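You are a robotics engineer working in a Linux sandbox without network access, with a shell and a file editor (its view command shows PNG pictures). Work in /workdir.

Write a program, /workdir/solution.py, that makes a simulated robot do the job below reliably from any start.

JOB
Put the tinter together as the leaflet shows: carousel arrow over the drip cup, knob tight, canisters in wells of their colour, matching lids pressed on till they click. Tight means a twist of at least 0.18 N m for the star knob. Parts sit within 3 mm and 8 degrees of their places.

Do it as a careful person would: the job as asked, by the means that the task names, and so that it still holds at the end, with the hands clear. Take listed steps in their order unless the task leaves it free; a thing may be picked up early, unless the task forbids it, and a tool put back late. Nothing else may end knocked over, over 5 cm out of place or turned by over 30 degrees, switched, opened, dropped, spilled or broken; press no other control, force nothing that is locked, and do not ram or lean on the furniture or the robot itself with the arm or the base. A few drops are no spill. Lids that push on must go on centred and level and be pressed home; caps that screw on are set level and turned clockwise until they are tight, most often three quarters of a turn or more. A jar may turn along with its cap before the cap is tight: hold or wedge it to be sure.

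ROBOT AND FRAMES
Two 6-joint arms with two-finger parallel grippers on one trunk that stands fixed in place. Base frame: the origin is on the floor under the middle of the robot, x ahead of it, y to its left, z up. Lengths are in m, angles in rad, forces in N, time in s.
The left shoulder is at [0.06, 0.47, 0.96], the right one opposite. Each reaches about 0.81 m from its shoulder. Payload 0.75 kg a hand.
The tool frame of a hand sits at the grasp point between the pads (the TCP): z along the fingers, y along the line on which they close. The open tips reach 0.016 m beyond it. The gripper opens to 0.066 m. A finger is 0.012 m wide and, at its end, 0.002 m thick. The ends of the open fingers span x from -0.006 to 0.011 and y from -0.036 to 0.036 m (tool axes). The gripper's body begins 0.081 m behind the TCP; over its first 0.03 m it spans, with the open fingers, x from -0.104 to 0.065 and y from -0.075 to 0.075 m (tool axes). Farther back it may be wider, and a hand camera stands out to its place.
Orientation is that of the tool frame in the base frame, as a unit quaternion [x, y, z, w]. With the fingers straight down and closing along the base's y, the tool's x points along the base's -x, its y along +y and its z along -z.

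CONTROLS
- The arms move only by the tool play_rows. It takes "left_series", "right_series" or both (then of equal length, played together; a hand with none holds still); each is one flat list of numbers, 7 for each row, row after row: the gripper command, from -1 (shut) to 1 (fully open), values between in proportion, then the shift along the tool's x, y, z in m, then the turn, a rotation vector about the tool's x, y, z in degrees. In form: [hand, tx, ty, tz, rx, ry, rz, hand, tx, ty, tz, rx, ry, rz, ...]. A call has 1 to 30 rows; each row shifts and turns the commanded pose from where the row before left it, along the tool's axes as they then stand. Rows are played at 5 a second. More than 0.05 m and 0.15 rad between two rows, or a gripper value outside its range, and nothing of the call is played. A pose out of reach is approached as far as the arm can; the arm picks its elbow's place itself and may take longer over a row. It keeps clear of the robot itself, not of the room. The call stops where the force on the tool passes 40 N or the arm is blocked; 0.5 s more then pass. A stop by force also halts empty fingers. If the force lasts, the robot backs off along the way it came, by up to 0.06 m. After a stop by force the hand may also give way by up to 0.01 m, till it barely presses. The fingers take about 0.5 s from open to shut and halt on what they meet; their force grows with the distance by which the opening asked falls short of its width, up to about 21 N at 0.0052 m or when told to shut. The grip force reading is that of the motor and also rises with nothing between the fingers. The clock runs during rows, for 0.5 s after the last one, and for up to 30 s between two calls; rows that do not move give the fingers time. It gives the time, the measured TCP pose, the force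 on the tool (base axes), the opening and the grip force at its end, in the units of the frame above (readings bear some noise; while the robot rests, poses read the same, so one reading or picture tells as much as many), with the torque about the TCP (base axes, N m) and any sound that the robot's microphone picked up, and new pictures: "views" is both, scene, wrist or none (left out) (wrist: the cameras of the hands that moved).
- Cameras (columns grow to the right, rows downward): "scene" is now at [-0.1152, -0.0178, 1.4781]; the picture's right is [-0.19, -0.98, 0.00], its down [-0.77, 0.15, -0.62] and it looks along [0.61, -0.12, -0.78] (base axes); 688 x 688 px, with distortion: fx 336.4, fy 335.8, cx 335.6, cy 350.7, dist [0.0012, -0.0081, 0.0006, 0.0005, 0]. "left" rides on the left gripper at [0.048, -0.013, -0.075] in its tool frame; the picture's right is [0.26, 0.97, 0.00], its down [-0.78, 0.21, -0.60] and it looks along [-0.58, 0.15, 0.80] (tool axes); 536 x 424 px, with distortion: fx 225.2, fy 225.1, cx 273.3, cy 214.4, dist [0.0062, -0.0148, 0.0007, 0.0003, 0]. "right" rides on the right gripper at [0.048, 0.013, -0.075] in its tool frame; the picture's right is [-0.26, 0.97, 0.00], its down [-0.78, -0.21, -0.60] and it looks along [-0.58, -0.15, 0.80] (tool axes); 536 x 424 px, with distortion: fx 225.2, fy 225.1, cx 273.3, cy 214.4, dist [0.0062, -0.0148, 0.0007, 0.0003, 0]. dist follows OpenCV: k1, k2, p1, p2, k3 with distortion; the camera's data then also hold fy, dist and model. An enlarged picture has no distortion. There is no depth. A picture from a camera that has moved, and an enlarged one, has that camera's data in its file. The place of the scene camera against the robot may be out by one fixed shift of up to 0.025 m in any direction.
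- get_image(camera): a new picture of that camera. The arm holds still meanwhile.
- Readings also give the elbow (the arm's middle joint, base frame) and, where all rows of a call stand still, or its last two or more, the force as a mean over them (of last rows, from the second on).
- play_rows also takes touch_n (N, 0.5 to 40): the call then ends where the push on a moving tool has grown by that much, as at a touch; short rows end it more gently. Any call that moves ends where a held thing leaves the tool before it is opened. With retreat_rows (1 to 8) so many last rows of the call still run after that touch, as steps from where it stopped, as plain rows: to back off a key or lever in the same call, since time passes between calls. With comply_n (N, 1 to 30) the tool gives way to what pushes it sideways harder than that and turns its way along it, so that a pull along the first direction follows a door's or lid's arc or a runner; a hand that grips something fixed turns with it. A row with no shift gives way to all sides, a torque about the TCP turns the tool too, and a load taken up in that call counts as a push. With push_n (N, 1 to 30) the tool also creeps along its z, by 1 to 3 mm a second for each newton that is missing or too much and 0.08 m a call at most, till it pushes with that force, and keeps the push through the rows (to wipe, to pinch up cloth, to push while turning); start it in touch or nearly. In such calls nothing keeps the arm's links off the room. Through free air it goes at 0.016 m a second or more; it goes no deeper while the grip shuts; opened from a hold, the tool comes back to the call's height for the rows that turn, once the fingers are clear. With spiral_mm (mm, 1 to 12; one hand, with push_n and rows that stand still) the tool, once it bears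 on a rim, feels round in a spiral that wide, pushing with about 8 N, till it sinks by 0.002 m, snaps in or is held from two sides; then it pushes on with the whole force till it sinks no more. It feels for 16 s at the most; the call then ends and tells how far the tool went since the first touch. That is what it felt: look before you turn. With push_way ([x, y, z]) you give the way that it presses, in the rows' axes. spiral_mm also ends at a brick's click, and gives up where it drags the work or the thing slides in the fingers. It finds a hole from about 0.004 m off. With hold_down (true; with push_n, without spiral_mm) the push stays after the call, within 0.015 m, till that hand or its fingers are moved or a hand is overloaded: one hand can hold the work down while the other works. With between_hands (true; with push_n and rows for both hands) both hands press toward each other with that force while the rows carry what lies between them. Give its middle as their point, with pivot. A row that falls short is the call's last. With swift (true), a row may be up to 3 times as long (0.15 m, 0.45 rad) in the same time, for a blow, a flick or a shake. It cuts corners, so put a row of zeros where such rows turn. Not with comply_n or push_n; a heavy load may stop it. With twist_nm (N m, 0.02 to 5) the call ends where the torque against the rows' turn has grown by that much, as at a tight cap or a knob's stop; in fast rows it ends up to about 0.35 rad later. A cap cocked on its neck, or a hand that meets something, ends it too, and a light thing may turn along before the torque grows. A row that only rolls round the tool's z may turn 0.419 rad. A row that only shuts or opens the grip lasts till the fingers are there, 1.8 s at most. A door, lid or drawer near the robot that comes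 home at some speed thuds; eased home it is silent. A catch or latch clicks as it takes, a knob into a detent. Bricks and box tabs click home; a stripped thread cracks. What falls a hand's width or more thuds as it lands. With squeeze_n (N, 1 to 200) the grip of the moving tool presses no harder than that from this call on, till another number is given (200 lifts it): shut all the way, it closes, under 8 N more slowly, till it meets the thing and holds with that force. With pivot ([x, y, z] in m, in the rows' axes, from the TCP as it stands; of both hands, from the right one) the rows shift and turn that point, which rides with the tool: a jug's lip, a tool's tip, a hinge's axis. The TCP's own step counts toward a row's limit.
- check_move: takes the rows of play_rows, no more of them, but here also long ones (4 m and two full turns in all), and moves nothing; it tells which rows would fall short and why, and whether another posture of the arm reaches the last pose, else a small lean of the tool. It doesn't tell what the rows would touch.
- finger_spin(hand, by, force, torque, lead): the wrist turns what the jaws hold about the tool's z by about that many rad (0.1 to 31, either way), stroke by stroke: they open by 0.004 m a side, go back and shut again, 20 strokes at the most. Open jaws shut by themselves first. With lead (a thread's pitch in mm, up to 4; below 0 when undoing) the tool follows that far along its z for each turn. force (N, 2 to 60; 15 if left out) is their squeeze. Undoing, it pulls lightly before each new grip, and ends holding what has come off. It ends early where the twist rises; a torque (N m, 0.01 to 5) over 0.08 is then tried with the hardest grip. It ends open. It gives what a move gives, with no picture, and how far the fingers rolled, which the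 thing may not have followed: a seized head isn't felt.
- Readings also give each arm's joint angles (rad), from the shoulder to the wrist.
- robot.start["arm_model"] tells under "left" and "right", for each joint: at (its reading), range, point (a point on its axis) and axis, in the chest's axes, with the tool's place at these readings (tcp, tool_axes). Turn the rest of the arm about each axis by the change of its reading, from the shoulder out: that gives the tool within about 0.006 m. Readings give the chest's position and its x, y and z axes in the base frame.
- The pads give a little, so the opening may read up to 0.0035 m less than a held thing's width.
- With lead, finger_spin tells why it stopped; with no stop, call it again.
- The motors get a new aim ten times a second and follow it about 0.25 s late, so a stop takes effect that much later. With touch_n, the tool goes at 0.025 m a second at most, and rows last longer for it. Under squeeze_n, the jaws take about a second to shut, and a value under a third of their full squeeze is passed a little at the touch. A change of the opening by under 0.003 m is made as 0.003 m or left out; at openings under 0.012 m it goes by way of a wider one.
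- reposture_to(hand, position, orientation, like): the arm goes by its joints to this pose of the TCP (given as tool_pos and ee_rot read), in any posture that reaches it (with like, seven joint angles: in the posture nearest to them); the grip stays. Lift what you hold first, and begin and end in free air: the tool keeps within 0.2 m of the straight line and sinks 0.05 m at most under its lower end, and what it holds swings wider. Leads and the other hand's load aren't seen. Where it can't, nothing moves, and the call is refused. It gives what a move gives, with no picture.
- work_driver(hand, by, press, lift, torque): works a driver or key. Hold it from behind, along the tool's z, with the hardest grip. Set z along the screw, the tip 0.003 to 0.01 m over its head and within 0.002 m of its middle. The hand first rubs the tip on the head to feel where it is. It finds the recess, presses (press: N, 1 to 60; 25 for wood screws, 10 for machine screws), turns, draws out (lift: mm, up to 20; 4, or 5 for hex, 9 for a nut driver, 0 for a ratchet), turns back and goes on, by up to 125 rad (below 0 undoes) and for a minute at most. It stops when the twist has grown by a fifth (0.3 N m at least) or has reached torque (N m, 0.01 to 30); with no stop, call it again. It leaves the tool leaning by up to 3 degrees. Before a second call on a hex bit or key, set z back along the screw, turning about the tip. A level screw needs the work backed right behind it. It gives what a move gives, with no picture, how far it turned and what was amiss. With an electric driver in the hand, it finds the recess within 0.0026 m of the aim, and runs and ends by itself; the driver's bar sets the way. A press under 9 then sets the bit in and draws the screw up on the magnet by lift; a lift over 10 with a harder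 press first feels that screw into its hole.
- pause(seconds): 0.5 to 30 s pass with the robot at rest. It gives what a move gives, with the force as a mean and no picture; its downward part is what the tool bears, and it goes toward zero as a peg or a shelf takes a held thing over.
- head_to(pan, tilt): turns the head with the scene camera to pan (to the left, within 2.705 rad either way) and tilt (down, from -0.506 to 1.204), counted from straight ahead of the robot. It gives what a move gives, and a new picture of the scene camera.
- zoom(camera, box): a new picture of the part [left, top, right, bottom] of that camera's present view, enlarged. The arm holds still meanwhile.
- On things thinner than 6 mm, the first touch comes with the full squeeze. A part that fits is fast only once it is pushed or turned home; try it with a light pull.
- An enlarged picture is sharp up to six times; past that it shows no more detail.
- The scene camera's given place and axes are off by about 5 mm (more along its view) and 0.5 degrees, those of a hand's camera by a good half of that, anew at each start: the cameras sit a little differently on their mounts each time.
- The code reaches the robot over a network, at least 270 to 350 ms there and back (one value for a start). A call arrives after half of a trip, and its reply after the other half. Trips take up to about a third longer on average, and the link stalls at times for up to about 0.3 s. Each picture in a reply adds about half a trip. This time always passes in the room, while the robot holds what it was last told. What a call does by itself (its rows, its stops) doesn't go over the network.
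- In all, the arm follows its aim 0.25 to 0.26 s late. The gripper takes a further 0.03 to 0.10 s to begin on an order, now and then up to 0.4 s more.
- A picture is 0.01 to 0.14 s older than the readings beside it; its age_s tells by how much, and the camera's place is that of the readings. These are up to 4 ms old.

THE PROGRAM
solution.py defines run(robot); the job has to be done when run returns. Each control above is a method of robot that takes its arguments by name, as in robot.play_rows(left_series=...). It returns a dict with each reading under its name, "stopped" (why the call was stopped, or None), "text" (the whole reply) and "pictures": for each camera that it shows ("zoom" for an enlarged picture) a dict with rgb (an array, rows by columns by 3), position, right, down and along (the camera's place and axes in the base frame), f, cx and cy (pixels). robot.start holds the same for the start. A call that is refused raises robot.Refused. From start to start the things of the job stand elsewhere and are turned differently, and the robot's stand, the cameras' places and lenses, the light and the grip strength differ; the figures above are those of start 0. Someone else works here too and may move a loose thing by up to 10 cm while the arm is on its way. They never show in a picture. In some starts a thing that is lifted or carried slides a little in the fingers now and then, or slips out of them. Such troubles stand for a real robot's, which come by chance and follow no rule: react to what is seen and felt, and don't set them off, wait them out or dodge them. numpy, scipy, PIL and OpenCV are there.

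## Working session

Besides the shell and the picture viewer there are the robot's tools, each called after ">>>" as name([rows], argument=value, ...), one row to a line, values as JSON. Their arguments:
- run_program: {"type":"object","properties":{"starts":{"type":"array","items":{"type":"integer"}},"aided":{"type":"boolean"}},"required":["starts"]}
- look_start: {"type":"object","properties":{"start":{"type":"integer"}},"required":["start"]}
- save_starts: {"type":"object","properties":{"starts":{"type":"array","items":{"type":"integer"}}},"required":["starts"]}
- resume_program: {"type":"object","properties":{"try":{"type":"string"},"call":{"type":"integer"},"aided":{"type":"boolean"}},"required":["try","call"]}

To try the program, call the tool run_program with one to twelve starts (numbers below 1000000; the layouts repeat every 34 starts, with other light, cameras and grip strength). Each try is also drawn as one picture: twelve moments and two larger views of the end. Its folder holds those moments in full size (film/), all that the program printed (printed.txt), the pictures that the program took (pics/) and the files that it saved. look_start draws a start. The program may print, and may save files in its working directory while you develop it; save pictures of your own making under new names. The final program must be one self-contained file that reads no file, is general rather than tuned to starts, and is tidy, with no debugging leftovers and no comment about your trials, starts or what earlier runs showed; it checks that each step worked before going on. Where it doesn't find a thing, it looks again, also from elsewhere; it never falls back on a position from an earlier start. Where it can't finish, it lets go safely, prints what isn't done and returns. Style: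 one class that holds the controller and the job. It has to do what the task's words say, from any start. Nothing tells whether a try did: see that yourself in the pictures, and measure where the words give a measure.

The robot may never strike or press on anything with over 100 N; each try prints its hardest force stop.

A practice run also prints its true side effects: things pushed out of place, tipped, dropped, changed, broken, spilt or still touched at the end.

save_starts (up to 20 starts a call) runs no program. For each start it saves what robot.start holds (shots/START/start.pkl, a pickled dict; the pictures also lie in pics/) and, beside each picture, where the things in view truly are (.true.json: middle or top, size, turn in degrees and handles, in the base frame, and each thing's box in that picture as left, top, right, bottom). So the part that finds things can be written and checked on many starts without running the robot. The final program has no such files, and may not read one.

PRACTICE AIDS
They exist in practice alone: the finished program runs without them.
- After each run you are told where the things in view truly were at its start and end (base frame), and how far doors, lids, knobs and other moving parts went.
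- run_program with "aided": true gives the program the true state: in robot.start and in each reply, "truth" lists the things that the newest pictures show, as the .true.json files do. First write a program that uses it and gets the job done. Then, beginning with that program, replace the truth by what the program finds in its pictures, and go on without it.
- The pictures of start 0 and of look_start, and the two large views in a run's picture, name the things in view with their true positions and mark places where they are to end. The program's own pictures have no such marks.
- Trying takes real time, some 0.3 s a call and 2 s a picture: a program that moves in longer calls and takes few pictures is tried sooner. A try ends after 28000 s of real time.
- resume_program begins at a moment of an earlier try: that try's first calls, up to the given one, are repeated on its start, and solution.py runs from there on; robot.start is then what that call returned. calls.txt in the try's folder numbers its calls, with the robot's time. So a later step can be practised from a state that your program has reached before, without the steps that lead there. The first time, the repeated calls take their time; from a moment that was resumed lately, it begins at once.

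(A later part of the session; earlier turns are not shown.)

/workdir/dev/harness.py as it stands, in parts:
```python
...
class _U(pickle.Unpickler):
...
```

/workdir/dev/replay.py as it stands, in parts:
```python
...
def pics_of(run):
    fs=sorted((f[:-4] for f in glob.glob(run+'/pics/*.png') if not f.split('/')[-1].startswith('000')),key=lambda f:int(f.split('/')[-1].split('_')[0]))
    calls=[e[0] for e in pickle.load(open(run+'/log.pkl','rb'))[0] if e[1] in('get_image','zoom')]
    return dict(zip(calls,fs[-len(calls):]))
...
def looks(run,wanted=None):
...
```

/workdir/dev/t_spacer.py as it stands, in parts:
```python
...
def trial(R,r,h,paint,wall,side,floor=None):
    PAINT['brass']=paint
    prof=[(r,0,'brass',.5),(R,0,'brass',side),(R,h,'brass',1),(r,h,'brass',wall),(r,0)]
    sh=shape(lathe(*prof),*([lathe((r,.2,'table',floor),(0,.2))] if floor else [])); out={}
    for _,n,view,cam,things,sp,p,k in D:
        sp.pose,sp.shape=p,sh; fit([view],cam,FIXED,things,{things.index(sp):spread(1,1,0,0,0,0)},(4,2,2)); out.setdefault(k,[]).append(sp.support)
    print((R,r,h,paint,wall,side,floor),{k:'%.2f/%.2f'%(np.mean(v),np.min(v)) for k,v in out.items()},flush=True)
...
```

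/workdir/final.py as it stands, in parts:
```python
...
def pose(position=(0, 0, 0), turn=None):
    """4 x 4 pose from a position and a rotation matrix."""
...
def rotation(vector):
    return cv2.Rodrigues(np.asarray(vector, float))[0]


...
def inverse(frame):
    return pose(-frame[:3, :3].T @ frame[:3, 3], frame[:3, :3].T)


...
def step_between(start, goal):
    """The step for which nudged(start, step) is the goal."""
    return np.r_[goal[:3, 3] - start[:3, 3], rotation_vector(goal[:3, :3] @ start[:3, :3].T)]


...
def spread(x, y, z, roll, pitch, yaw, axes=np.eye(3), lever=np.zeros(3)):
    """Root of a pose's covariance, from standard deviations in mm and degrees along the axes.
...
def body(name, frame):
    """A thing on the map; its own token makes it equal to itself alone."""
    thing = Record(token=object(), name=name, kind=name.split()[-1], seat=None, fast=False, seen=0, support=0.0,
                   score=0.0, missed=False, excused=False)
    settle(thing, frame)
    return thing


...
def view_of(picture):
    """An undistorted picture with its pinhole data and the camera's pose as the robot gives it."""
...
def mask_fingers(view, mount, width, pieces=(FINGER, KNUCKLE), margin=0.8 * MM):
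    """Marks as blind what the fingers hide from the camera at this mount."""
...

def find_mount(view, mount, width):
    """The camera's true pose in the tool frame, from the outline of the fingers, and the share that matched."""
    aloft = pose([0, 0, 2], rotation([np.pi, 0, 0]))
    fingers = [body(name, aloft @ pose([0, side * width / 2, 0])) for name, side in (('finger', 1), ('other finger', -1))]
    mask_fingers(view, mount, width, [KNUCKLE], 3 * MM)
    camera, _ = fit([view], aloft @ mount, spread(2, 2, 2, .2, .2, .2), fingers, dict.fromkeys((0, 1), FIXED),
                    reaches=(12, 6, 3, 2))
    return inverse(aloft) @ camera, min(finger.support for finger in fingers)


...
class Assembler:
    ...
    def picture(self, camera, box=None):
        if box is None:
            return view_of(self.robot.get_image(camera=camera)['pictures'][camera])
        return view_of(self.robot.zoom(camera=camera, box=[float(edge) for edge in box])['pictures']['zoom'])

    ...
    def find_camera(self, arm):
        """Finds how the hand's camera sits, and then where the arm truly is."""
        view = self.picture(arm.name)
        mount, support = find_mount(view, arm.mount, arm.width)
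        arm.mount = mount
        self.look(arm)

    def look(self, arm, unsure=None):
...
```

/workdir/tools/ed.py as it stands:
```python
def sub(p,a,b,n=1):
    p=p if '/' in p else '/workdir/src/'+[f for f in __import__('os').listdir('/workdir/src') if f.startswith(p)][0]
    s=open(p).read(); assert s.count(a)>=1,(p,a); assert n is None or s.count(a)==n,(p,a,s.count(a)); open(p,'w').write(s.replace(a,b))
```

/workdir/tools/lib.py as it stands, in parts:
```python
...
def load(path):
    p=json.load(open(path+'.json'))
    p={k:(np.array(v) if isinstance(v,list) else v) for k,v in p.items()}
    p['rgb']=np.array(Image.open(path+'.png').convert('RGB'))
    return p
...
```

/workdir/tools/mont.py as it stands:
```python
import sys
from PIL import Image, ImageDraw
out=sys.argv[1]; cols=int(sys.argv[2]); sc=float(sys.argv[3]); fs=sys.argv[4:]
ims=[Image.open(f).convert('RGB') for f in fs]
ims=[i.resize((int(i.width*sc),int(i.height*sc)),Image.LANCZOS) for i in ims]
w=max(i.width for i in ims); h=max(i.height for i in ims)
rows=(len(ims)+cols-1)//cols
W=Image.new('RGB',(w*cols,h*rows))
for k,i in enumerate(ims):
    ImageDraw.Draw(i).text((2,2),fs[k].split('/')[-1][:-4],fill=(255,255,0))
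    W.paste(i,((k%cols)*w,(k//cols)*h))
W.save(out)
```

```bash
cd /workdir && ls runs/044_start260/pics | head -20; cat tools/lib.py | head -60; cat dev/replay.py
```

```text
000_left.json
000_left.png
000_right.json
000_right.png
000_scene.json
000_scene.png
006_zoom.json
006_zoom.png
007_zoom.json
007_zoom.png
008_zoom.json
008_zoom.png
009_left.json
009_left.png
011_left.json
011_left.png
012_right.json
012_right.png
013_right.json
013_right.png
import glob, json, pickle, os, time
from PIL import Image
_src=''.join(open(_f).read() for _f in sorted(glob.glob('/workdir/src/[a-y]_*.py')))
import linecache; linecache.cache['all.py']=(len(_src),None,_src.splitlines(True),'all.py')
exec(compile(_src,'all.py','exec'), globals())
np.set_printoptions(precision=4,suppress=True,linewidth=200)
def load(path):
    p=json.load(open(path+'.json'))
    p={k:(np.array(v) if isinstance(v,list) else v) for k,v in p.items()}
    p['rgb']=np.array(Image.open(path+'.png').convert('RGB'))
    return p
def overlay(view,camera,bodies,sc=2,reach=2):
    im=cv2.resize(np.clip(view.rgb,0,255).astype(np.uint8),None,fx=sc,fy=sc,interpolation=cv2.INTER_CUBIC)
    cs,_=cv2.findContours(cv2.resize(view.blind,None,fx=sc,fy=sc,interpolation=cv2.INTER_NEAREST),cv2.RETR_LIST,cv2.CHAIN_APPROX_SIMPLE)
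    cv2.drawContours(im,cs,-1,(90,90,160),1)
    e=visible_edges(view,camera,bodies,range(len(bodies)))
    if len(e.owner):
        g,l=match_edges(view,e,reach)
        for p,gg,ll in zip(e.pixels,g,l):
            c=(0,255,0) if (abs(gg)<1 and ll>0.25) else ((255,0,255) if ll<=0.25 else (0,255,255))
            cv2.circle(im,tuple((((p+0.5)*sc-0.5)*16).astype(int)),14,c,-1,cv2.LINE_AA,4)
    return im
def save(ims,path,cols=2):
    h=max(i.shape[0] for i in ims); w=max(i.shape[1] for i in ims)
    W=np.zeros((h*((len(ims)+cols-1)//cols),w*cols,3),np.uint8)
    for k,i in enumerate(ims): W[k//cols*h:k//cols*h+i.shape[0],k%cols*w:k%cols*w+i.shape[1]]=i
    Image.fromarray(W).save(path)
def truth_bodies(things):
    out=[]
    for t in things:
        n=t['name']; c=np.array(t['centre']); yaw=t['yaw']*DEG; z=t['foot_top_z'][0]
        name={'drip cup':'cup','tinter carousel':'carousel','brass spacer':'spacer','tint stirrer':'stirrer','pump plunger':'plunger','star knob':'knob'}.get(n) or n.replace(' tint','').replace(' canister lid',' lid')
        if name.endswith('canister'): c=c-0.0115*np.array([np.cos(yaw),np.sin(yaw),0])
        if name=='carousel': yaw+=np.pi/2
        out.append(body(name,upright([c[0],c[1],z],yaw)))
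    return out
"""Offline access to the looks of a dev run."""
exec(open('/workdir/dev/harness.py').read())
def pics_of(run):
    fs=sorted((f[:-4] for f in glob.glob(run+'/pics/*.png') if not f.split('/')[-1].startswith('000')),key=lambda f:int(f.split('/')[-1].split('_')[0]))
    calls=[e[0] for e in pickle.load(open(run+'/log.pkl','rb'))[0] if e[1] in('get_image','zoom')]
    return dict(zip(calls,fs[-len(calls):]))
class Fake:
    def __init__(s): s.n=0; s.last={'time_s':0}
    def get_image(s,camera): return {'pictures':{camera:s.pic}}
def looks(run,wanted=None):
    run='/workdir/runs/'+run; pics=pics_of(run); f=open(run+'/looks.pkl','rb')
    while True:
        try: n,name,unsure,things,arms=_U(f).load()
        except EOFError: return
        if wanted is None or n in wanted:
            job=Assembler.__new__(Assembler); job.robot=Fake(); job.looked=lambda *a:None; job.say=lambda *a:None
            job.things,job.arms,job.last_seen,job.doubted=things,arms,{},[]
            job.robot.pic=load(pics[n]); job.file=pics[n]
            yield n,job,[a for a in arms if a.name==name][0],unsure
```

```bash
cd /workdir && python tools/mont.py /tmp/m.png 3 1 runs/044_start260/pics/009_left.png runs/044_start260/pics/012_right.png runs/044_start260/pics/000_right.png runs/043_start239/pics/012_right.png runs/043_start239/pics/000_right.png runs/043_start239/pics/000_left.png; ls runs/043_start239/pics | head -20
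```

```text
000_left.json
000_left.png
000_right.json
000_right.png
000_scene.json
000_scene.png
005_zoom.json
005_zoom.png
006_zoom.json
006_zoom.png
007_zoom.json
007_zoom.png
008_left.json
008_left.png
010_left.json
010_left.png
011_right.json
011_right.png
012_right.json
012_right.png
```

View /tmp/m.png

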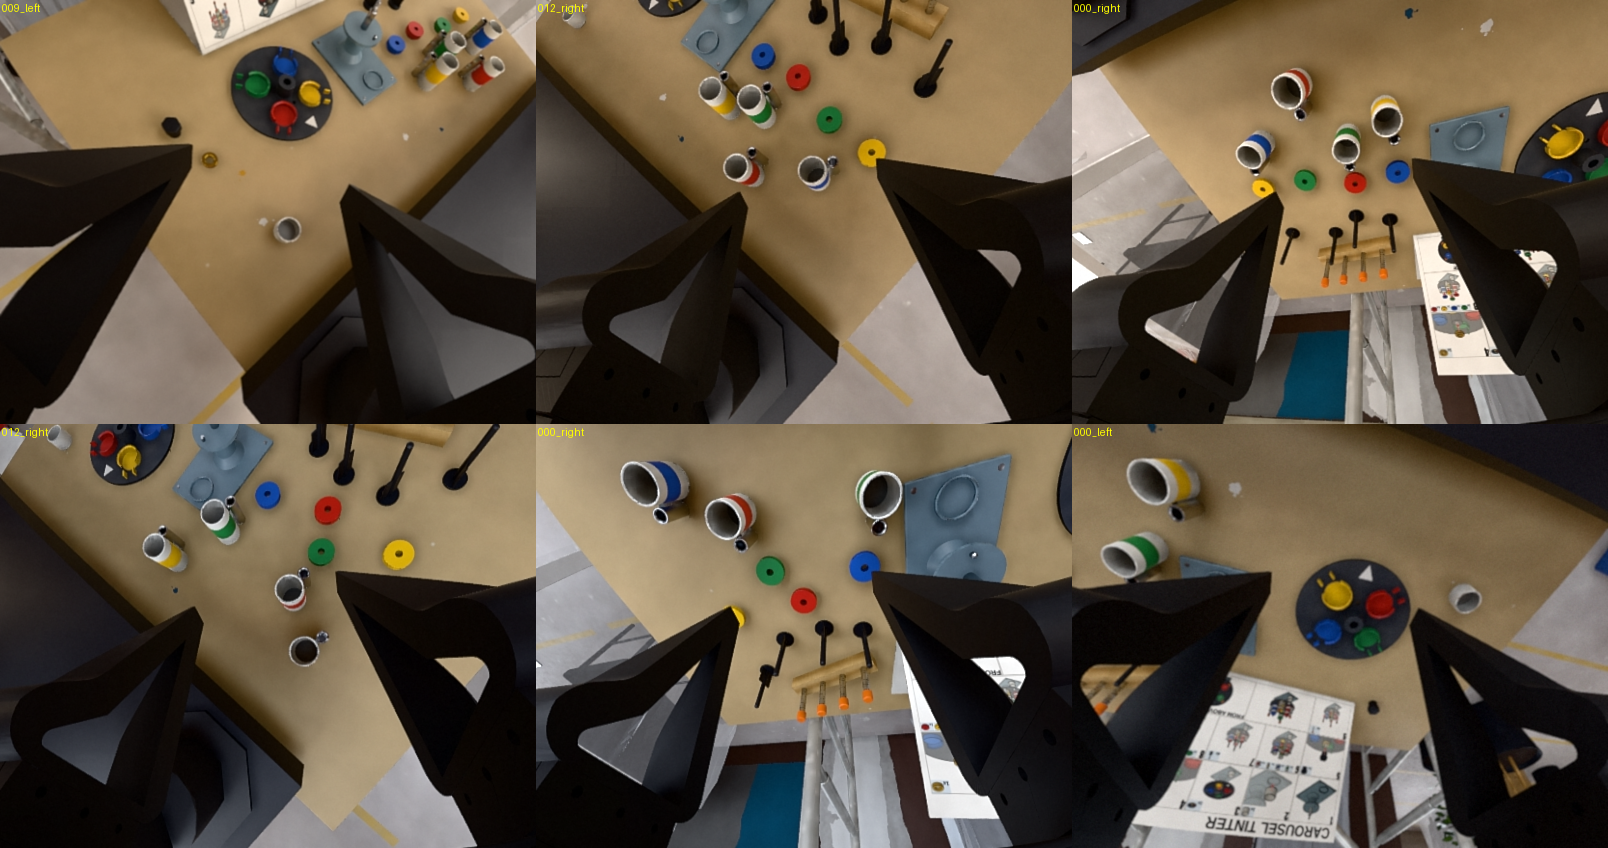

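```bash
cd /workdir && cat > dev/t_mount2.py <<'E'
exec(open('/workdir/dev/replay.py').read())
import sys
def fm(views,mount,width):
    aloft = pose([0, 0, 2], rotation([np.pi, 0, 0]))
    fingers = [body(name, aloft @ pose([0, side * width / 2, 0])) for name, side in (('finger', 1), ('other finger', -1))]
    for view in views: mask_fingers(view, mount, width, [KNUCKLE], 3 * MM)
    camera, _ = fit(views, aloft @ mount, spread(2, 2, 2, .2, .2, .2), fingers, dict.fromkeys((0, 1), FIXED), reaches=(12, 6, 3, 2))
    return inverse(aloft) @ camera, min(finger.support for finger in fingers)
np.set_printoptions(precision=1)
for run in sorted(glob.glob('/workdir/runs/04[34]_start*')):
    log=pickle.load(open(run+'/log.pkl','rb'))[0]; pics=pics_of(run)
    f=open(run+'/looks.pkl','rb'); n,name,unsure,things,arms=_U(f).load()
    for arm in arms:
        gi=[e[0] for e in log if e[1]=='get_image' and e[2]['camera']==arm.name]
        def width(n):
            return [e[3][arm.name+'_gripper_width'] for e in log if e[0]<n and arm.name+'_gripper_width' in e[3]][-1]
        P=lambda: view_of(load(pics[gi[0]])); S=lambda: view_of(load(run+'/pics/000_'+arm.name))
        w=width(gi[0]); out=[]
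        for vs in ([P()],[S()],[P(),S()]):
            m,s=fm(vs,arm.given_mount,w); out.append((m,s))
        ref=[]
        for n in gi[2:]:
            if width(n)>0.058 and len(ref)<8:
                m,s=fm([view_of(load(pics[n]))],arm.given_mount,width(n))
                if s>0.6: ref.append(step_between(arm.given_mount,m)[:3]*1e3)
        r=np.median(ref,0) if ref else np.full(3,np.nan)
        print(run[-3:],arm.name[0],'ref',r,len(ref),np.std(ref,0) if ref else '',*['| %s %.2f'%(step_between(arm.given_mount,m)[:3]*1e3-r,s) for m,s in out])
E
python dev/t_mount2.py
```

```text
238 l ref [ 2.6 -0.4  2.3] 3 [0. 0. 0.] | [ 0.  0. -0.] 0.67 | [ 0.  0. -0.] 0.87 | [ 0.  -0.1  0. ] 0.77
238 r ref [ 2.2 -0.3 -2.2] 8 [0. 0. 0.] | [0.1 0.  0.1] 0.47 | [-0.   0.1  0. ] 1.00 | [-0.   0.1  0. ] 0.73
239 l ref [0.5 0.5 0.2] 3 [0.  0.  0.1] | [ 0.2 -0.1 -0.2] 0.69 | [ 0.1 -0.1 -0.2] 0.94 | [ 0.1 -0.1 -0.3] 0.83
239 r ref [ 1.3  3.1 -4.9] 8 [0.1 0.  0.2] | [0.  0.1 0.2] 0.35 | [ 0. -0. -0.] 0.87 | [ 0.1 -0.   0. ] 0.67
240 l ref [-0.3 -2.8  0.5] 3 [0.  0.  0.1] | [ 0.1  0.1 -0.1] 0.68 | [ 0.1  0.1 -0.1] 0.85 | [ 0.  -0.  -0.1] 0.77
240 r ref [-3.7 -0.1  3.7] 8 [0.  0.  0.1] | [-0.2 -0.   0.2] 0.38 | [-0.   0.   0.2] 0.79 | [-0.   0.1  0.4] 0.69
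248 l ref [ 4.8  0.6 -4.2] 8 [0.1 0.  0.1] | [-0.1 -0.   0.1] 0.57 | [0.  0.1 0.5] 0.47 | [-0.1 -0.1  0.2] 0.66
248 r ref [ 3.1  1.1 -4.5] 8 [0.1 0.  0.3] | [-0.2  0.1  0.3] 0.42 | [0. 0. 0.] 0.94 | [ 0.1 -0.   0.1] 0.70
249 l ref [-2.2  1.4  7.5] 3 [0.  0.  0.1] | [ 0.1  0.  -0.3] 0.62 | [ 0.1 -0.  -0.3] 0.88 | [ 0.1 -0.1 -0.1] 0.81
249 r ref [ 1.3 -1.4 -1.6] 8 [0.  0.  0.1] | [ 0.1  0.  -0.1] 0.42 | [ 0.   0.  -0.1] 0.70 | [ 0.1  0.  -0.1] 0.61
253 l ref [-6.8  0.6  5.5] 4 [0. 0. 0.] | [-0.   0.2  0.1] 0.69 | [ 1.7 -1.5 -3.8] 0.08 | [-0.1 -0.   0.3] 0.71
253 r ref [ 3.5  2.1 -3.8] 8 [0.  0.  0.1] | [-0.  -0.   0.1] 0.40 | [-0.1 -0.   0.1] 0.80 | [-0.1 -0.  -0. ] 0.66
254 l ref [-1.3 -0.8 -0.6] 3 [0. 0. 0.] | [ 0.  0. -0.] 0.60 | [0. 0. 0.] 0.53 | [ 0.  -0.1  0. ] 0.62
254 r ref [-4.2 -2.2  1.1] 8 [0.  0.  0.1] | [-0.  -0.1  0.2] 0.62 | [-0.1 -0.   0.2] 0.61 | [-0.1 -0.1  0.3] 0.71
255 l ref [-0.4 -0.2  0.3] 8 [0.  0.  0.1] | [-0.1  0.  -0.1] 0.61 | [ 0.1 -0.1 -0.4] 0.59 | [ 0.1 -0.2 -0.1] 0.59
255 r ref [-3.6  1.7  4.1] 8 [0.1 0.  0.2] | [-0.1 -0.   0.1] 0.41 | [ 0.  -0.  -0.1] 0.93 | [ 0.1 -0.   0.2] 0.70
256 l ref [ 0.6 -1.1 -1.2] 8 [0.1 0.  0.2] | [-0.1 -0.   0. ] 0.63 | [ 0.  -0.  -0.1] 0.67 | [ 0.  -0.2  0.1] 0.67
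256 r ref [ 0.3 -1.9  1.7] 8 [0.1 0.  0.2] | [ 0.1 -0.1 -0.2] 0.56 | [-0.1  0.1  0.1] 0.96 | [-0.1  0.2  0.1] 0.77
257 l ref [ 1.7  0.8 -1.4] 8 [0.  0.  0.1] | [-0.1 -0.   0.1] 0.48 | [-0.   0.  -0.1] 0.62 | [ 0.  -0.1  0.1] 0.58
257 r ref [-0.5  1.1  0.8] 8 [0.  0.  0.1] | [0.  0.1 0.2] 0.40 | [-0.1  0.1 -0. ] 0.92 | [ 0.  -0.1  0.1] 0.70
258 l ref [-1.3 -0.5  7.1] 8 [0.  0.  0.1] | [ 0.1  0.1 -0. ] 0.62 | [-0.  0.  0.] 0.73 | [-0.   0.   0.1] 0.67
258 r ref [ 2.9 -3.5 -0.5] 8 [0. 0. 0.] | [-0.1  0.   0.1] 0.55 | [-0. -0.  0.] 0.88 | [-0.  -0.   0.1] 0.71
259 l ref [ 0.7 -1.9 -0.1] 8 [0.1 0.1 0.3] | [ 0.1  0.  -0. ] 0.72 | [ 0.1 -0.  -0.2] 0.62 | [ 0.1 -0.1  0. ] 0.67
259 r ref [-3.6 -0.8  3.3] 8 [0.1 0.  0.2] | [ 0.1 -0.  -0. ] 0.49 | [-0.   0.   0.1] 0.94 | [-0.   0.1  0.1] 0.75
260 l ref [-2.   1.9  5.3] 8 [0. 0. 0.] | [0. 0. 0.] 0.57 | [-0.   0.   0.1] 0.67 | [-0.1  0.   0.1] 0.70
260 r ref [ 7.   2.6 -5.5] 8 [0.  0.  0.1] | [-2.2 -2.6  8.3] 0.17 | [-2.7 -2.5  5.8] 0.20 | [-2.7 -2.5  5.8] 0.31
261 l ref [-4.7 -0.9  3.9] 8 [0.  0.  0.1] | [ 0. -0. -0.] 0.69 | [ 0.   0.  -0.1] 0.84 | [ 0.1 -0.1  0.1] 0.77
261 r ref [-1.2  1.5 -4.8] 8 [0. 0. 0.] | [-0.1  0.   0. ] 0.52 | [-0. -0.  0.] 0.85 | [ 0.   0.1 -0. ] 0.74
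```

```bash
cd /workdir && cp -r src /tmp/src_044 && cat > dev/t_mount3.py <<'E'
exec(open('/workdir/dev/replay.py').read())
import sys
def fm(pictures,mount,width,depths):
    aloft = pose([0, 0, 2], rotation([np.pi, 0, 0]))
    fingers = [body(name, aloft @ pose([0, side * width / 2, 0])) for name, side in (('finger', 1), ('other finger', -1))]
    views=[view_of(p) for p in pictures]
    for view in views: mask_fingers(view, mount, width, [KNUCKLE], 3 * MM)
    trials=[]
    for depth in depths:
        camera=aloft @ mount @ pose(depth*MM*UP)
        for reaches in ((16,12,6),(6,3,2)):
            camera, _ = fit(views, camera, spread(2, 2, 2, .2, .2, .2), fingers, dict.fromkeys((0, 1), FIXED), reaches=reaches)
        trials.append((min(finger.support for finger in fingers),inverse(aloft) @ camera))
    s,m=max(trials,key=lambda t:t[0])
    return m,s
np.set_printoptions(precision=1)
rng=np.random.default_rng(1); res=[]; t0=time.time()
for run in sorted(glob.glob('/workdir/runs/04[34]_start*')):
    log=pickle.load(open(run+'/log.pkl','rb'))[0]; pics=pics_of(run)
    f=open(run+'/looks.pkl','rb'); n,name,unsure,things,arms=_U(f).load()
    for arm in arms:
        gi=[e[0] for e in log if e[1]=='get_image' and e[2]['camera']==arm.name]
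        w=[e[3][arm.name+'_gripper_width'] for e in log if e[0]<gi[0] and arm.name+'_gripper_width' in e[3]][-1]
        P=[load(pics[gi[0]]),load(run+'/pics/000_'+arm.name)]
        ref,s=fm(P,arm.given_mount,w,(0,-6,6,-12,12)); out=[]
        for k in range(5):
            e=rng.standard_normal(3)*[3,3,7]; given=pose(ref[:3,3]+ref[:3,:3]@e*MM,arm.given_mount[:3,:3])
            errs=[]
            for depths in ((0,),(0,-6,6,-12,12)):
                m,s2=fm(P,given,w,depths); errs+=[np.linalg.norm(step_between(ref,m)[:3])*1e3,s2]
            res.append([*e,*errs])
        print(run[-3:],arm.name[0],step_between(arm.given_mount,ref)*1e3,'%.2f'%s,flush=True)
res=np.array(res); np.set_printoptions(precision=2); print(time.time()-t0,len(res),(res[:,3]>1).sum(),(res[:,5]>1).sum()); print(res[res[:,5]>.7]); print(np.sort(res[:,6])[:10])
E
python dev/t_mount3.py
```

```text
238 l [ 2.6 -0.7  2.5 -2.3 -0.1 -3.2] 0.77
238 r [ 2.1 -0.2 -2.2  3.7  2.  -1.9] 0.73
239 l [ 0.5  0.4 -0.1 -2.3  1.9  2. ] 0.83
239 r [ 1.5  3.  -4.9  2.6 -4.4 -4.3] 0.67
240 l [-0.3 -2.9  0.5 -2.8  1.8 -1.5] 0.77
240 r [-3.6 -0.   4.4 -2.5 -7.1  4. ] 0.69
248 l [ 4.7  0.2 -4.1 -2.   1.2 -6.2] 0.66
248 r [ 3.4  1.  -4.5 -1.2 -5.5 -0.5] 0.70
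249 l [-2.1  1.1  7.6 -1.9 -0.9 -2.9] 0.81
249 r [ 1.4 -1.3 -1.7  3.2  0.9 -1.3] 0.61
253 l [-7.   0.3  6.  -3.6  0.4 -5.9] 0.71
253 r [ 3.3  2.1 -4.   0.   3.8 -0.9] 0.66
254 l [-1.2 -1.  -0.5 -3.  -1.1 -2.5] 0.62
254 r [-4.3 -2.3  1.4  1.1  0.1 -2.3] 0.72
255 l [-0.3 -0.7  0.4 -2.6 -4.9 -6.6] 0.57
255 r [-3.4  1.7  4.5 -0.3 -7.6 -1.8] 0.70
256 l [ 0.6 -1.5 -1.  -1.7 -2.3 -5.5] 0.67
256 r [ 0.  -1.3  1.8  7.2  4.   6.2] 0.77
257 l [ 1.8  0.6 -1.2 -5.1 -4.   0.4] 0.58
257 r [-0.4  0.9  0.9  2.  -2.6 -6.6] 0.70
258 l [-1.4 -0.5  7.2  0.7  2.4  0.1] 0.67
258 r [ 3.  -3.6 -0.4 -3.1 -2.6  2.4] 0.71
259 l [ 0.8 -2.2  0.  -6.9 -3.5  0.5] 0.68
259 r [-3.7 -0.6  3.5  4.6  0.4  0.3] 0.75
260 l [-2.1  2.   5.4  3.   3.2 -2.7] 0.71
260 r [ 7.   2.6 -5.7  0.9  0.9 -0.2] 0.67
261 l [-4.6 -1.1  4.2 -2.4 -4.8 -2.9] 0.77
261 r [-1.1  1.7 -4.8  1.7 -3.2  2. ] 0.74
66.08088946342468 140 4 0
[]
[0.56 0.57 0.57 0.57 0.58 0.58 0.59 0.59 0.59 0.6 ]
```

```bash
cd /workdir && python - <<'E'
import pickle,glob
print(sorted({(round(s['left_gripper_width'],3),round(s['right_gripper_width'],3)) for s in (pickle.load(open(f,'rb')) for f in glob.glob('shots/*/start.pkl'))}), len(glob.glob('shots/*/start.pkl')))
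exec(open('tools/ed.py').read())
sub('c_','''def find_mount(view, mount, width):
    """The camera's true pose in the tool frame, from the outline of the fingers, and the share that matched."""
    aloft = pose([0, 0, 2], rotation([np.pi, 0, 0]))
    fingers = [body(name, aloft @ pose([0, side * width / 2, 0])) for name, side in (('finger', 1), ('other finger', -1))]
    mask_fingers(view, mount, width, [KNUCKLE], 3 * MM)
    camera, _ = fit([view], aloft @ mount, spread(2, 2, 2, .2, .2, .2), fingers, dict.fromkeys((0, 1), FIXED),
                    reaches=(12, 6, 3, 2))
    return inverse(aloft) @ camera, min(finger.support for finger in fingers)
''','''def find_mount(views, mount, width):
    """The camera's true pose in the tool frame, from the outline of the fingers; it is least sure along its view."""
    aloft, trials = pose([0, 0, 2], rotation([np.pi, 0, 0])), []
    fingers = [body(name, aloft @ pose([0, side * width / 2, 0])) for name, side in (('finger', 1), ('other finger', -1))]
    for view in views:
        mask_fingers(view, mount, width, [KNUCKLE], 3 * MM)
    for depth in np.arange(-15, 16, 5) * MM:
        camera, _ = fit(views, aloft @ mount @ pose(depth * UP), spread(2, 2, 2, .2, .2, .2), fingers,
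                        dict.fromkeys((0, 1), FIXED), (16, 12, 6, 3, 2))
        trials.append((min(finger.support for finger in fingers), inverse(aloft) @ camera))
    return max(trials, key=lambda trial: trial[0])[1]
''')
sub('g_','''        view = self.picture(arm.name)
        mount, support = find_mount(view, arm.mount, arm.width)
        self.say('mount', arm.name, step_between(arm.mount, mount) * 1e3, support)  # dev
        arm.mount = mount
''','''        arm.mount = find_mount([view_of(self.robot.start['pictures'][arm.name]), self.picture(arm.name)], arm.mount, arm.width)
        self.say('mount', arm.name, step_between(arm.given_mount, arm.mount) * 1e3)  # dev
''')
E
sed -e 's/for depths in ((0,),(0,-6,6,-12,12)):/for depths in (0,1):/' -e 's/m,s2=fm(P,given,w,depths); errs/m,s2=find_mount([view_of(p) for p in P],arm.given_mount if depths==0 and k==0 else given,w) if depths or k==0 else ref,1; (k+depths==0) and print("  new",step_between(arm.given_mount,m)*1e3,end=" "); errs/' dev/t_mount3.py > dev/t_mount4.py && python dev/t_mount4.py
```

```text
[(0.066, 0.066)] 34
  new [ 2.7 -0.4  2.2 -0.7  0.7 -1.6] 238 l [ 2.6 -0.7  2.5 -2.3 -0.1 -3.2] 0.77
  new [ 2.2 -0.3 -2.4  2.4  1.5 -2.3] 238 r [ 2.1 -0.2 -2.2  3.7  2.  -1.9] 0.73
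  new [ 0.6  0.4 -0.3 -1.6  1.5  2. ] 239 l [ 0.5  0.4 -0.1 -2.3  1.9  2. ] 0.83
  new [ 1.4  3.1 -4.8  2.7 -3.  -3.5] 239 r [ 1.5  3.  -4.9  2.6 -4.4 -4.3] 0.67
  new [-0.2 -2.8  0.4 -1.3  0.9 -0.3] 240 l [-0.3 -2.9  0.5 -2.8  1.8 -1.5] 0.77
  new [-3.8  0.   4.3 -1.8 -3.4  3.4] 240 r [-3.6 -0.   4.4 -2.5 -7.1  4. ] 0.69
  new [ 4.7  0.4 -4.1 -0.7  0.8 -4. ] 248 l [ 4.7  0.2 -4.1 -2.   1.2 -6.2] 0.66
  new [ 3.3  1.  -4.9 -0.9 -2.9 -0.7] 248 r [ 3.4  1.  -4.5 -1.2 -5.5 -0.5] 0.70
  new [-2.1  1.3  7.3 -0.1 -0.1 -1.7] 249 l [-2.1  1.1  7.6 -1.9 -0.9 -2.9] 0.81
  new [ 1.4 -1.3 -1.5  3.   0.2 -1. ] 249 r [ 1.4 -1.3 -1.7  3.2  0.9 -1.3] 0.61
  new [-6.8  0.6  5.7 -0.3 -0.3 -3.7] 253 l [-7.   0.3  6.  -3.6  0.4 -5.9] 0.71
  new [ 3.4  2.  -4.1 -0.4  2.5 -1.2] 253 r [ 3.3  2.1 -4.   0.   3.8 -0.9] 0.66
  new [-1.2 -0.8 -0.6 -1.5 -0.7 -1.3] 254 l [-1.2 -1.  -0.5 -3.  -1.1 -2.5] 0.62
  new [-4.3 -2.3  1.4  1.2 -0.5 -1.9] 254 r [-4.3 -2.3  1.4  1.1  0.1 -2.3] 0.72
  new [-0.3 -0.3 -0.3  0.2 -1.7 -3.4] 255 l [-0.3 -0.7  0.4 -2.6 -4.9 -6.6] 0.57
  new [-3.5  1.7  4.1 -0.1 -4.5 -2.1] 255 r [-3.4  1.7  4.5 -0.3 -7.6 -1.8] 0.70
  new [ 0.6 -1.3 -1.3 -0.2 -1.3 -3.7] 256 l [ 0.6 -1.5 -1.  -1.7 -2.3 -5.5] 0.67
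  new [ 0.3 -1.8  1.6  2.5  1.7  2.7] 256 r [ 0.  -1.3  1.8  7.2  4.   6.2] 0.77
  new [ 1.7  0.7 -1.1 -3.5 -2.2  0.7] 257 l [ 1.8  0.6 -1.2 -5.1 -4.   0.4] 0.58
  new [-0.4  1.   0.7  1.7 -1.4 -5.8] 257 r [-0.4  0.9  0.9  2.  -2.6 -6.6] 0.70
  new [-1.3 -0.4  7.   1.   2.   0.7] 258 l [-1.4 -0.5  7.2  0.7  2.4  0.1] 0.67
  new [ 2.9 -3.5 -0.4 -1.8 -0.9  2.7] 258 r [ 3.  -3.6 -0.4 -3.1 -2.6  2.4] 0.71
  new [ 0.8 -1.9 -0.3 -3.9 -1.7  1.7] 259 l [ 0.8 -2.2  0.  -6.9 -3.5  0.5] 0.68
  new [-3.6 -0.8  3.3  3.   0.4 -0.7] 259 r [-3.7 -0.6  3.5  4.6  0.4  0.3] 0.75
  new [-2.1  1.9  5.5  2.3  1.9 -2.7] 260 l [-2.1  2.   5.4  3.   3.2 -2.7] 0.71
  new [ 7.   2.5 -5.8  0.1  1.1 -0.6] 260 r [ 7.   2.6 -5.7  0.9  0.9 -0.2] 0.67
  new [-4.6 -0.9  3.8 -0.6 -3.2 -1.5] 261 l [-4.6 -1.1  4.2 -2.4 -4.8 -2.9] 0.77
  new [-1.1  1.5 -5.   0.3 -2.5  0.9] 261 r [-1.1  1.7 -4.8  1.7 -3.2  2. ] 0.74
69.90946769714355 140 0 1
[[  2.63   0.77  -0.66   0.27   1.     0.8    1.  ]
 [ -0.78   3.17 -15.76   0.     1.     0.9    1.  ]
 [  8.61   2.64  -7.98   0.     1.     0.75   1.  ]
 [  1.5   -1.94  -1.68   0.82   1.     0.71   1.  ]
 [ -1.31  -0.62  -2.34   0.     1.     0.78   1.  ]
 [ -0.97  -0.41  -4.65   0.     1.     0.71   1.  ]
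 [ -4.82   5.44  -4.22   0.     1.     0.84   1.  ]
 [ -0.16   2.7   -6.4    0.     1.     0.84   1.  ]
 [  1.45   4.8  -15.97   0.     1.     1.18   1.  ]
 [ -1.43   5.96 -11.19   0.     1.     0.76   1.  ]]
[1. 1. 1. 1. 1. 1. 1. 1. 1. 1.]
```

>>> run_program(starts=[262,263,264,269,270,271,260])

```text
start 262: the program ran to its end; ended at 1456 s after 859 calls; force stops 0; side effects: none; picture: runs/045_start262/film.png
truly, at the start (base frame, m): drip cup middle [0.398, 0.419, 0.756], turned -104.0 degrees; tinter carousel middle [0.461, 0.228, 0.757], turned -97.0 degrees; brass spacer middle [0.489, 0.453, 0.744], turned -79.0 degrees; red tint canister middle [0.379, -0.308, 0.777], turned 8.0 degrees; tint stirrer middle [0.607, -0.173, 0.794], turned 18.0 degrees; pump plunger middle [0.695, -0.192, 0.799], turned -77.0 degrees; yellow tint canister middle [0.385, -0.132, 0.777], turned -26.0 degrees; tint stirrer middle [0.598, -0.244, 0.794], turned -17.0 degrees; pump plunger middle [0.706, -0.241, 0.799], turned -77.0 degrees; blue tint canister middle [0.378, -0.397, 0.777], turned 1.0 degrees; tint stirrer middle [0.609, -0.315, 0.794], turned -1.0 degrees; pump plunger middle [0.717, -0.29, 0.799], turned -77.0 degrees; green tint canister middle [0.441, -0.221, 0.777], turned 29.0 degrees; tint stirrer middle [0.608, -0.375, 0.794], turned -21.0 degrees; pump plunger middle [0.728, -0.338, 0.799], turned -77.0 degrees; star knob middle [0.627, 0.39, 0.754], turned -119.0 degrees
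truly, at the end (base frame, m): drip cup middle [0.45, -0.01, 0.764], turned -175.0 degrees; tinter carousel middle [0.54, -0.009, 0.827], turned -90.0 degrees; brass spacer middle [0.54, -0.01, 0.848], turned -169.0 degrees; red tint canister middle [0.489, 0.043, 0.853], turned 134.0 degrees; tint stirrer middle [0.496, -0.052, 0.874], turned 36.0 degrees; pump plunger middle [0.608, 0.058, 0.873], turned -48.0 degrees; yellow tint canister middle [0.488, -0.06, 0.853], turned -137.0 degrees; tint stirrer middle [0.58, -0.052, 0.874], turned -6.0 degrees; pump plunger middle [0.471, 0.061, 0.873], turned -48.0 degrees; blue tint canister middle [0.589, -0.06, 0.853], turned -46.0 degrees; tint stirrer middle [0.497, 0.035, 0.874], turned 25.0 degrees; pump plunger middle [0.47, -0.077, 0.873], turned -55.0 degrees; green tint canister middle [0.59, 0.041, 0.853], turned 45.0 degrees; tint stirrer middle [0.581, 0.033, 0.874], turned -16.0 degrees; pump plunger middle [0.606, -0.077, 0.873], turned -66.0 degrees; star knob middle [0.54, -0.01, 0.867], turned -163.0 degrees
The tinter is assembled.

start 263: the program ran to its end; ended at 1399 s after 835 calls; force stops 0; side effects: none; picture: runs/045_start263/film.png
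truly, at the start (base frame, m): drip cup middle [0.34, 0.318, 0.756], turned -100.0 degrees; tinter carousel middle [0.587, 0.133, 0.757], turned -89.0 degrees; brass spacer middle [0.538, 0.285, 0.744], turned -92.0 degrees; red tint canister middle [0.316, -0.384, 0.777], turned 2.0 degrees; tint stirrer middle [0.655, -0.222, 0.794], turned 38.0 degrees; pump plunger middle [0.703, -0.307, 0.799], turned -75.0 degrees; yellow tint canister middle [0.381, -0.215, 0.777], turned -25.0 degrees; tint stirrer middle [0.612, -0.321, 0.794], turned -5.0 degrees; pump plunger middle [0.716, -0.355, 0.799], turned -75.0 degrees; blue tint canister middle [0.401, -0.496, 0.777], turned 26.0 degrees; tint stirrer middle [0.61, -0.404, 0.794], turned 13.0 degrees; pump plunger middle [0.73, -0.403, 0.799], turned -75.0 degrees; green tint canister middle [0.418, -0.379, 0.777], turned 12.0 degrees; tint stirrer middle [0.636, -0.482, 0.794], turned -11.0 degrees; pump plunger middle [0.743, -0.451, 0.799], turned -75.0 degrees; star knob middle [0.622, 0.307, 0.754], turned -63.0 degrees
truly, at the end (base frame, m): drip cup middle [0.45, -0.11, 0.764], turned -87.0 degrees; tinter carousel middle [0.541, -0.11, 0.827], turned -90.0 degrees; brass spacer middle [0.54, -0.11, 0.848], turned 174.0 degrees; red tint canister middle [0.491, -0.06, 0.853], turned 135.0 degrees; tint stirrer middle [0.497, -0.154, 0.874], turned 52.0 degrees; pump plunger middle [0.473, -0.042, 0.873], turned -70.0 degrees; yellow tint canister middle [0.489, -0.161, 0.853], turned -136.0 degrees; tint stirrer middle [0.582, -0.154, 0.874], turned 16.0 degrees; pump plunger middle [0.471, -0.178, 0.873], turned -47.0 degrees; blue tint canister middle [0.59, -0.161, 0.853], turned -45.0 degrees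; tint stirrer middle [0.499, -0.067, 0.874], turned 45.0 degrees; pump plunger middle [0.607, -0.179, 0.873], turned -35.0 degrees; green tint canister middle [0.591, -0.06, 0.853], turned 46.0 degrees; tint stirrer middle [0.582, -0.068, 0.874], turned 18.0 degrees; pump plunger middle [0.608, -0.042, 0.873], turned -54.0 degrees; star knob middle [0.54, -0.11, 0.867], turned 148.0 degrees
The tinter is assembled.

start 264: the program ran to its end; ended at 1384 s after 855 calls; force stops 0; side effects: none; picture: runs/045_start264/film.png
truly, at the start (base frame, m): drip cup middle [0.392, 0.449, 0.756], turned -64.0 degrees; tinter carousel middle [0.454, 0.22, 0.757], turned -78.0 degrees; brass spacer middle [0.482, 0.42, 0.744], turned -89.0 degrees; red tint canister middle [0.372, -0.32, 0.777], turned 12.0 degrees; tint stirrer middle [0.593, -0.161, 0.794], turned -15.0 degrees; pump plunger middle [0.688, -0.175, 0.799], turned -77.0 degrees; yellow tint canister middle [0.442, -0.138, 0.777], turned -33.0 degrees; tint stirrer middle [0.624, -0.226, 0.794], turned 7.0 degrees; pump plunger middle [0.699, -0.224, 0.799], turned -77.0 degrees; blue tint canister middle [0.359, -0.396, 0.777], turned 4.0 degrees; tint stirrer middle [0.607, -0.322, 0.794], turned 20.0 degrees; pump plunger middle [0.71, -0.272, 0.799], turned -77.0 degrees; green tint canister middle [0.326, -0.152, 0.777], turned 26.0 degrees; tint stirrer middle [0.645, -0.424, 0.794], turned -31.0 degrees; pump plunger middle [0.721, -0.321, 0.799], turned -77.0 degrees; star knob middle [0.554, 0.429, 0.754], turned -71.0 degrees
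truly, at the end (base frame, m): drip cup middle [0.451, -0.009, 0.764], turned -146.0 degrees; tinter carousel middle [0.541, -0.01, 0.827], turned -90.0 degrees; brass spacer middle [0.54, -0.01, 0.848], turned -172.0 degrees; red tint canister middle [0.49, 0.04, 0.853], turned 135.0 degrees; tint stirrer middle [0.497, -0.052, 0.874], turned -2.0 degrees; pump plunger middle [0.473, -0.078, 0.873], turned -59.0 degrees; yellow tint canister middle [0.49, -0.061, 0.853], turned -135.0 degrees; tint stirrer middle [0.583, -0.053, 0.874], turned 24.0 degrees; pump plunger middle [0.608, -0.078, 0.873], turned -66.0 degrees; blue tint canister middle [0.59, -0.061, 0.853], turned -45.0 degrees; tint stirrer middle [0.498, 0.032, 0.874], turned 46.0 degrees; pump plunger middle [0.473, 0.057, 0.873], turned -54.0 degrees; green tint canister middle [0.591, 0.039, 0.853], turned 44.0 degrees; tint stirrer middle [0.583, 0.031, 0.874], turned -46.0 degrees; pump plunger middle [0.609, 0.056, 0.873], turned -41.0 degrees; star knob middle [0.54, -0.01, 0.867], turned -91.0 degrees
Trouble: the yellow canister is not where it was.
The tinter is assembled.

start 269: the program ran to its end; ended at 1466 s after 887 calls; force stops 0; side effects: none; picture: runs/045_start269/film.png
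truly, at the start (base frame, m): drip cup middle [0.412, 0.452, 0.756], turned -64.0 degrees; tinter carousel middle [0.522, 0.233, 0.757], turned -80.0 degrees; brass spacer middle [0.483, 0.437, 0.744], turned -82.0 degrees; red tint canister middle [0.39, -0.316, 0.777], turned -14.0 degrees; tint stirrer middle [0.608, -0.172, 0.794], turned 5.0 degrees; pump plunger middle [0.692, -0.188, 0.799], turned -90.0 degrees; yellow tint canister middle [0.347, -0.042, 0.777], turned 30.0 degrees; tint stirrer middle [0.603, -0.254, 0.794], turned 4.0 degrees; pump plunger middle [0.692, -0.238, 0.799], turned -90.0 degrees; blue tint canister middle [0.427, -0.411, 0.777], turned -14.0 degrees; tint stirrer middle [0.613, -0.312, 0.794], turned 7.0 degrees; pump plunger middle [0.692, -0.288, 0.799], turned -90.0 degrees; green tint canister middle [0.444, -0.14, 0.777], turned -32.0 degrees; tint stirrer middle [0.595, -0.411, 0.794], turned 8.0 degrees; pump plunger middle [0.692, -0.338, 0.799], turned -90.0 degrees; star knob middle [0.67, 0.439, 0.754], turned -67.0 degrees
truly, at the end (base frame, m): drip cup middle [0.451, -0.01, 0.764], turned -135.0 degrees; tinter carousel middle [0.54, -0.011, 0.827], turned -90.0 degrees; brass spacer middle [0.54, -0.01, 0.848], turned -162.0 degrees; red tint canister middle [0.49, 0.04, 0.853], turned 133.0 degrees; tint stirrer middle [0.496, -0.053, 0.874], turned 19.0 degrees; pump plunger middle [0.472, -0.079, 0.873], turned -72.0 degrees; yellow tint canister middle [0.489, -0.062, 0.853], turned -135.0 degrees; tint stirrer middle [0.581, -0.054, 0.874], turned 12.0 degrees; pump plunger middle [0.608, -0.079, 0.873], turned -78.0 degrees; blue tint canister middle [0.59, -0.062, 0.853], turned -46.0 degrees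; tint stirrer middle [0.498, 0.031, 0.874], turned 35.0 degrees; pump plunger middle [0.473, 0.058, 0.873], turned -65.0 degrees; green tint canister middle [0.59, 0.04, 0.853], turned 44.0 degrees; tint stirrer middle [0.581, 0.031, 0.874], turned 53.0 degrees; pump plunger middle [0.608, 0.057, 0.873], turned -50.0 degrees; star knob middle [0.54, -0.01, 0.867], turned -111.0 degrees
The tinter is assembled.

start 270: the program ran to its end; ended at 1509 s after 900 calls; force stops 0; side effects: none; picture: runs/045_start270/film.png
truly, at the start (base frame, m): drip cup middle [0.419, 0.416, 0.756], turned -108.0 degrees; tinter carousel middle [0.569, 0.206, 0.757], turned -95.0 degrees; brass spacer middle [0.526, 0.393, 0.744], turned -66.0 degrees; red tint canister middle [0.442, -0.31, 0.777], turned 6.0 degrees; tint stirrer middle [0.617, -0.168, 0.794], turned 30.0 degrees; pump plunger middle [0.743, -0.197, 0.799], turned -107.0 degrees; yellow tint canister middle [0.402, -0.157, 0.777], turned -5.0 degrees; tint stirrer middle [0.63, -0.242, 0.794], turned -33.0 degrees; pump plunger middle [0.728, -0.245, 0.799], turned -107.0 degrees; blue tint canister middle [0.331, -0.373, 0.777], turned -7.0 degrees; tint stirrer middle [0.611, -0.321, 0.794], turned -4.0 degrees; pump plunger middle [0.714, -0.293, 0.799], turned -107.0 degrees; green tint canister middle [0.433, -0.23, 0.777], turned -15.0 degrees; tint stirrer middle [0.615, -0.412, 0.794], turned 3.0 degrees; pump plunger middle [0.699, -0.341, 0.799], turned -107.0 degrees; star knob middle [0.608, 0.449, 0.754], turned -93.0 degrees
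truly, at the end (base frame, m): drip cup middle [0.451, -0.01, 0.764], turned 174.0 degrees; tinter carousel middle [0.54, -0.01, 0.827], turned -90.0 degrees; brass spacer middle [0.54, -0.011, 0.848], turned -137.0 degrees; red tint canister middle [0.491, 0.041, 0.853], turned 134.0 degrees; tint stirrer middle [0.497, -0.052, 0.874], turned 46.0 degrees; pump plunger middle [0.472, -0.078, 0.873], turned -81.0 degrees; yellow tint canister middle [0.489, -0.06, 0.853], turned -135.0 degrees; tint stirrer middle [0.581, -0.052, 0.874], turned -21.0 degrees; pump plunger middle [0.608, -0.078, 0.873], turned -87.0 degrees; blue tint canister middle [0.59, -0.061, 0.853], turned -44.0 degrees; tint stirrer middle [0.585, 0.032, 0.874], turned 47.0 degrees; pump plunger middle [0.474, 0.059, 0.873], turned -82.0 degrees; green tint canister middle [0.592, 0.04, 0.853], turned 45.0 degrees; tint stirrer middle [0.499, 0.032, 0.874], turned 53.0 degrees; pump plunger middle [0.609, 0.057, 0.873], turned -70.0 degrees; star knob middle [0.54, -0.01, 0.867], turned -163.0 degrees
Trouble: the knob is not where it was.
The tinter is assembled.

start 271: the program ran to its end; ended at 1451 s after 885 calls; force stops 0; side effects: none; picture: runs/045_start271/film.png
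truly, at the start (base frame, m): drip cup middle [0.3, 0.225, 0.756], turned -113.0 degrees; tinter carousel middle [0.556, 0.113, 0.757], turned -107.0 degrees; brass spacer middle [0.645, 0.294, 0.744], turned -79.0 degrees; red tint canister middle [0.342, -0.414, 0.777], turned 1.0 degrees; tint stirrer middle [0.66, -0.186, 0.794], turned 1.0 degrees; pump plunger middle [0.724, -0.311, 0.799], turned -104.0 degrees; yellow tint canister middle [0.409, -0.231, 0.777], turned -25.0 degrees; tint stirrer middle [0.612, -0.349, 0.794], turned -20.0 degrees; pump plunger middle [0.712, -0.359, 0.799], turned -104.0 degrees; blue tint canister middle [0.387, -0.491, 0.777], turned 34.0 degrees; tint stirrer middle [0.602, -0.418, 0.794], turned 15.0 degrees; pump plunger middle [0.7, -0.408, 0.799], turned -104.0 degrees; green tint canister middle [0.349, -0.334, 0.777], turned -32.0 degrees; tint stirrer middle [0.598, -0.49, 0.794], turned 10.0 degrees; pump plunger middle [0.688, -0.456, 0.799], turned -104.0 degrees; star knob middle [0.526, 0.355, 0.754], turned -103.0 degrees
truly, at the end (base frame, m): 
The tinter is assembled.

start 260: the program ran to its end; ended at 1432 s after 882 calls; force stops 0; side effects: none; picture: runs/045_start260/film.png
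truly, at the start (base frame, m): drip cup middle [0.307, 0.391, 0.756], turned -81.0 degrees; tinter carousel middle [0.542, 0.198, 0.757], turned -86.0 degrees; brass spacer middle [0.503, 0.42, 0.744], turned -78.0 degrees; red tint canister middle [0.305, -0.28, 0.777], turned 3.0 degrees; tint stirrer middle [0.624, -0.177, 0.794], turned 11.0 degrees; pump plunger middle [0.701, -0.211, 0.799], turned -86.0 degrees; yellow tint canister middle [0.381, -0.146, 0.777], turned 12.0 degrees; tint stirrer middle [0.595, -0.254, 0.794], turned -1.0 degrees; pump plunger middle [0.704, -0.261, 0.799], turned -86.0 degrees; blue tint canister middle [0.38, -0.394, 0.777], turned -23.0 degrees; tint stirrer middle [0.639, -0.321, 0.794], turned -8.0 degrees; pump plunger middle [0.708, -0.311, 0.799], turned -86.0 degrees; green tint canister middle [0.411, -0.223, 0.777], turned -5.0 degrees; tint stirrer middle [0.617, -0.436, 0.794], turned -33.0 degrees; pump plunger middle [0.711, -0.361, 0.799], turned -86.0 degrees; star knob middle [0.588, 0.44, 0.754], turned -96.0 degrees
truly, at the end (base frame, m): drip cup middle [0.451, -0.01, 0.764], turned -179.0 degrees; tinter carousel middle [0.54, -0.01, 0.827], turned -90.0 degrees; brass spacer middle [0.54, -0.01, 0.848], turned -165.0 degrees; red tint canister middle [0.489, 0.041, 0.853], turned 135.0 degrees; tint stirrer middle [0.496, -0.053, 0.874], turned 37.0 degrees; pump plunger middle [0.47, -0.078, 0.873], turned -57.0 degrees; yellow tint canister middle [0.488, -0.061, 0.853], turned -136.0 degrees; tint stirrer middle [0.581, -0.051, 0.874], turned 6.0 degrees; pump plunger middle [0.606, -0.078, 0.873], turned -63.0 degrees; blue tint canister middle [0.589, -0.06, 0.853], turned -46.0 degrees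; tint stirrer middle [0.497, 0.032, 0.874], turned 19.0 degrees; pump plunger middle [0.472, 0.058, 0.873], turned -59.0 degrees; green tint canister middle [0.591, 0.042, 0.853], turned 45.0 degrees; tint stirrer middle [0.582, 0.034, 0.874], turned -19.0 degrees; pump plunger middle [0.608, 0.059, 0.873], turned -46.0 degrees; star knob middle [0.54, -0.01, 0.867], turned -175.0 degrees
Trouble: the blue canister is not where it was.
The tinter is assembled.
```

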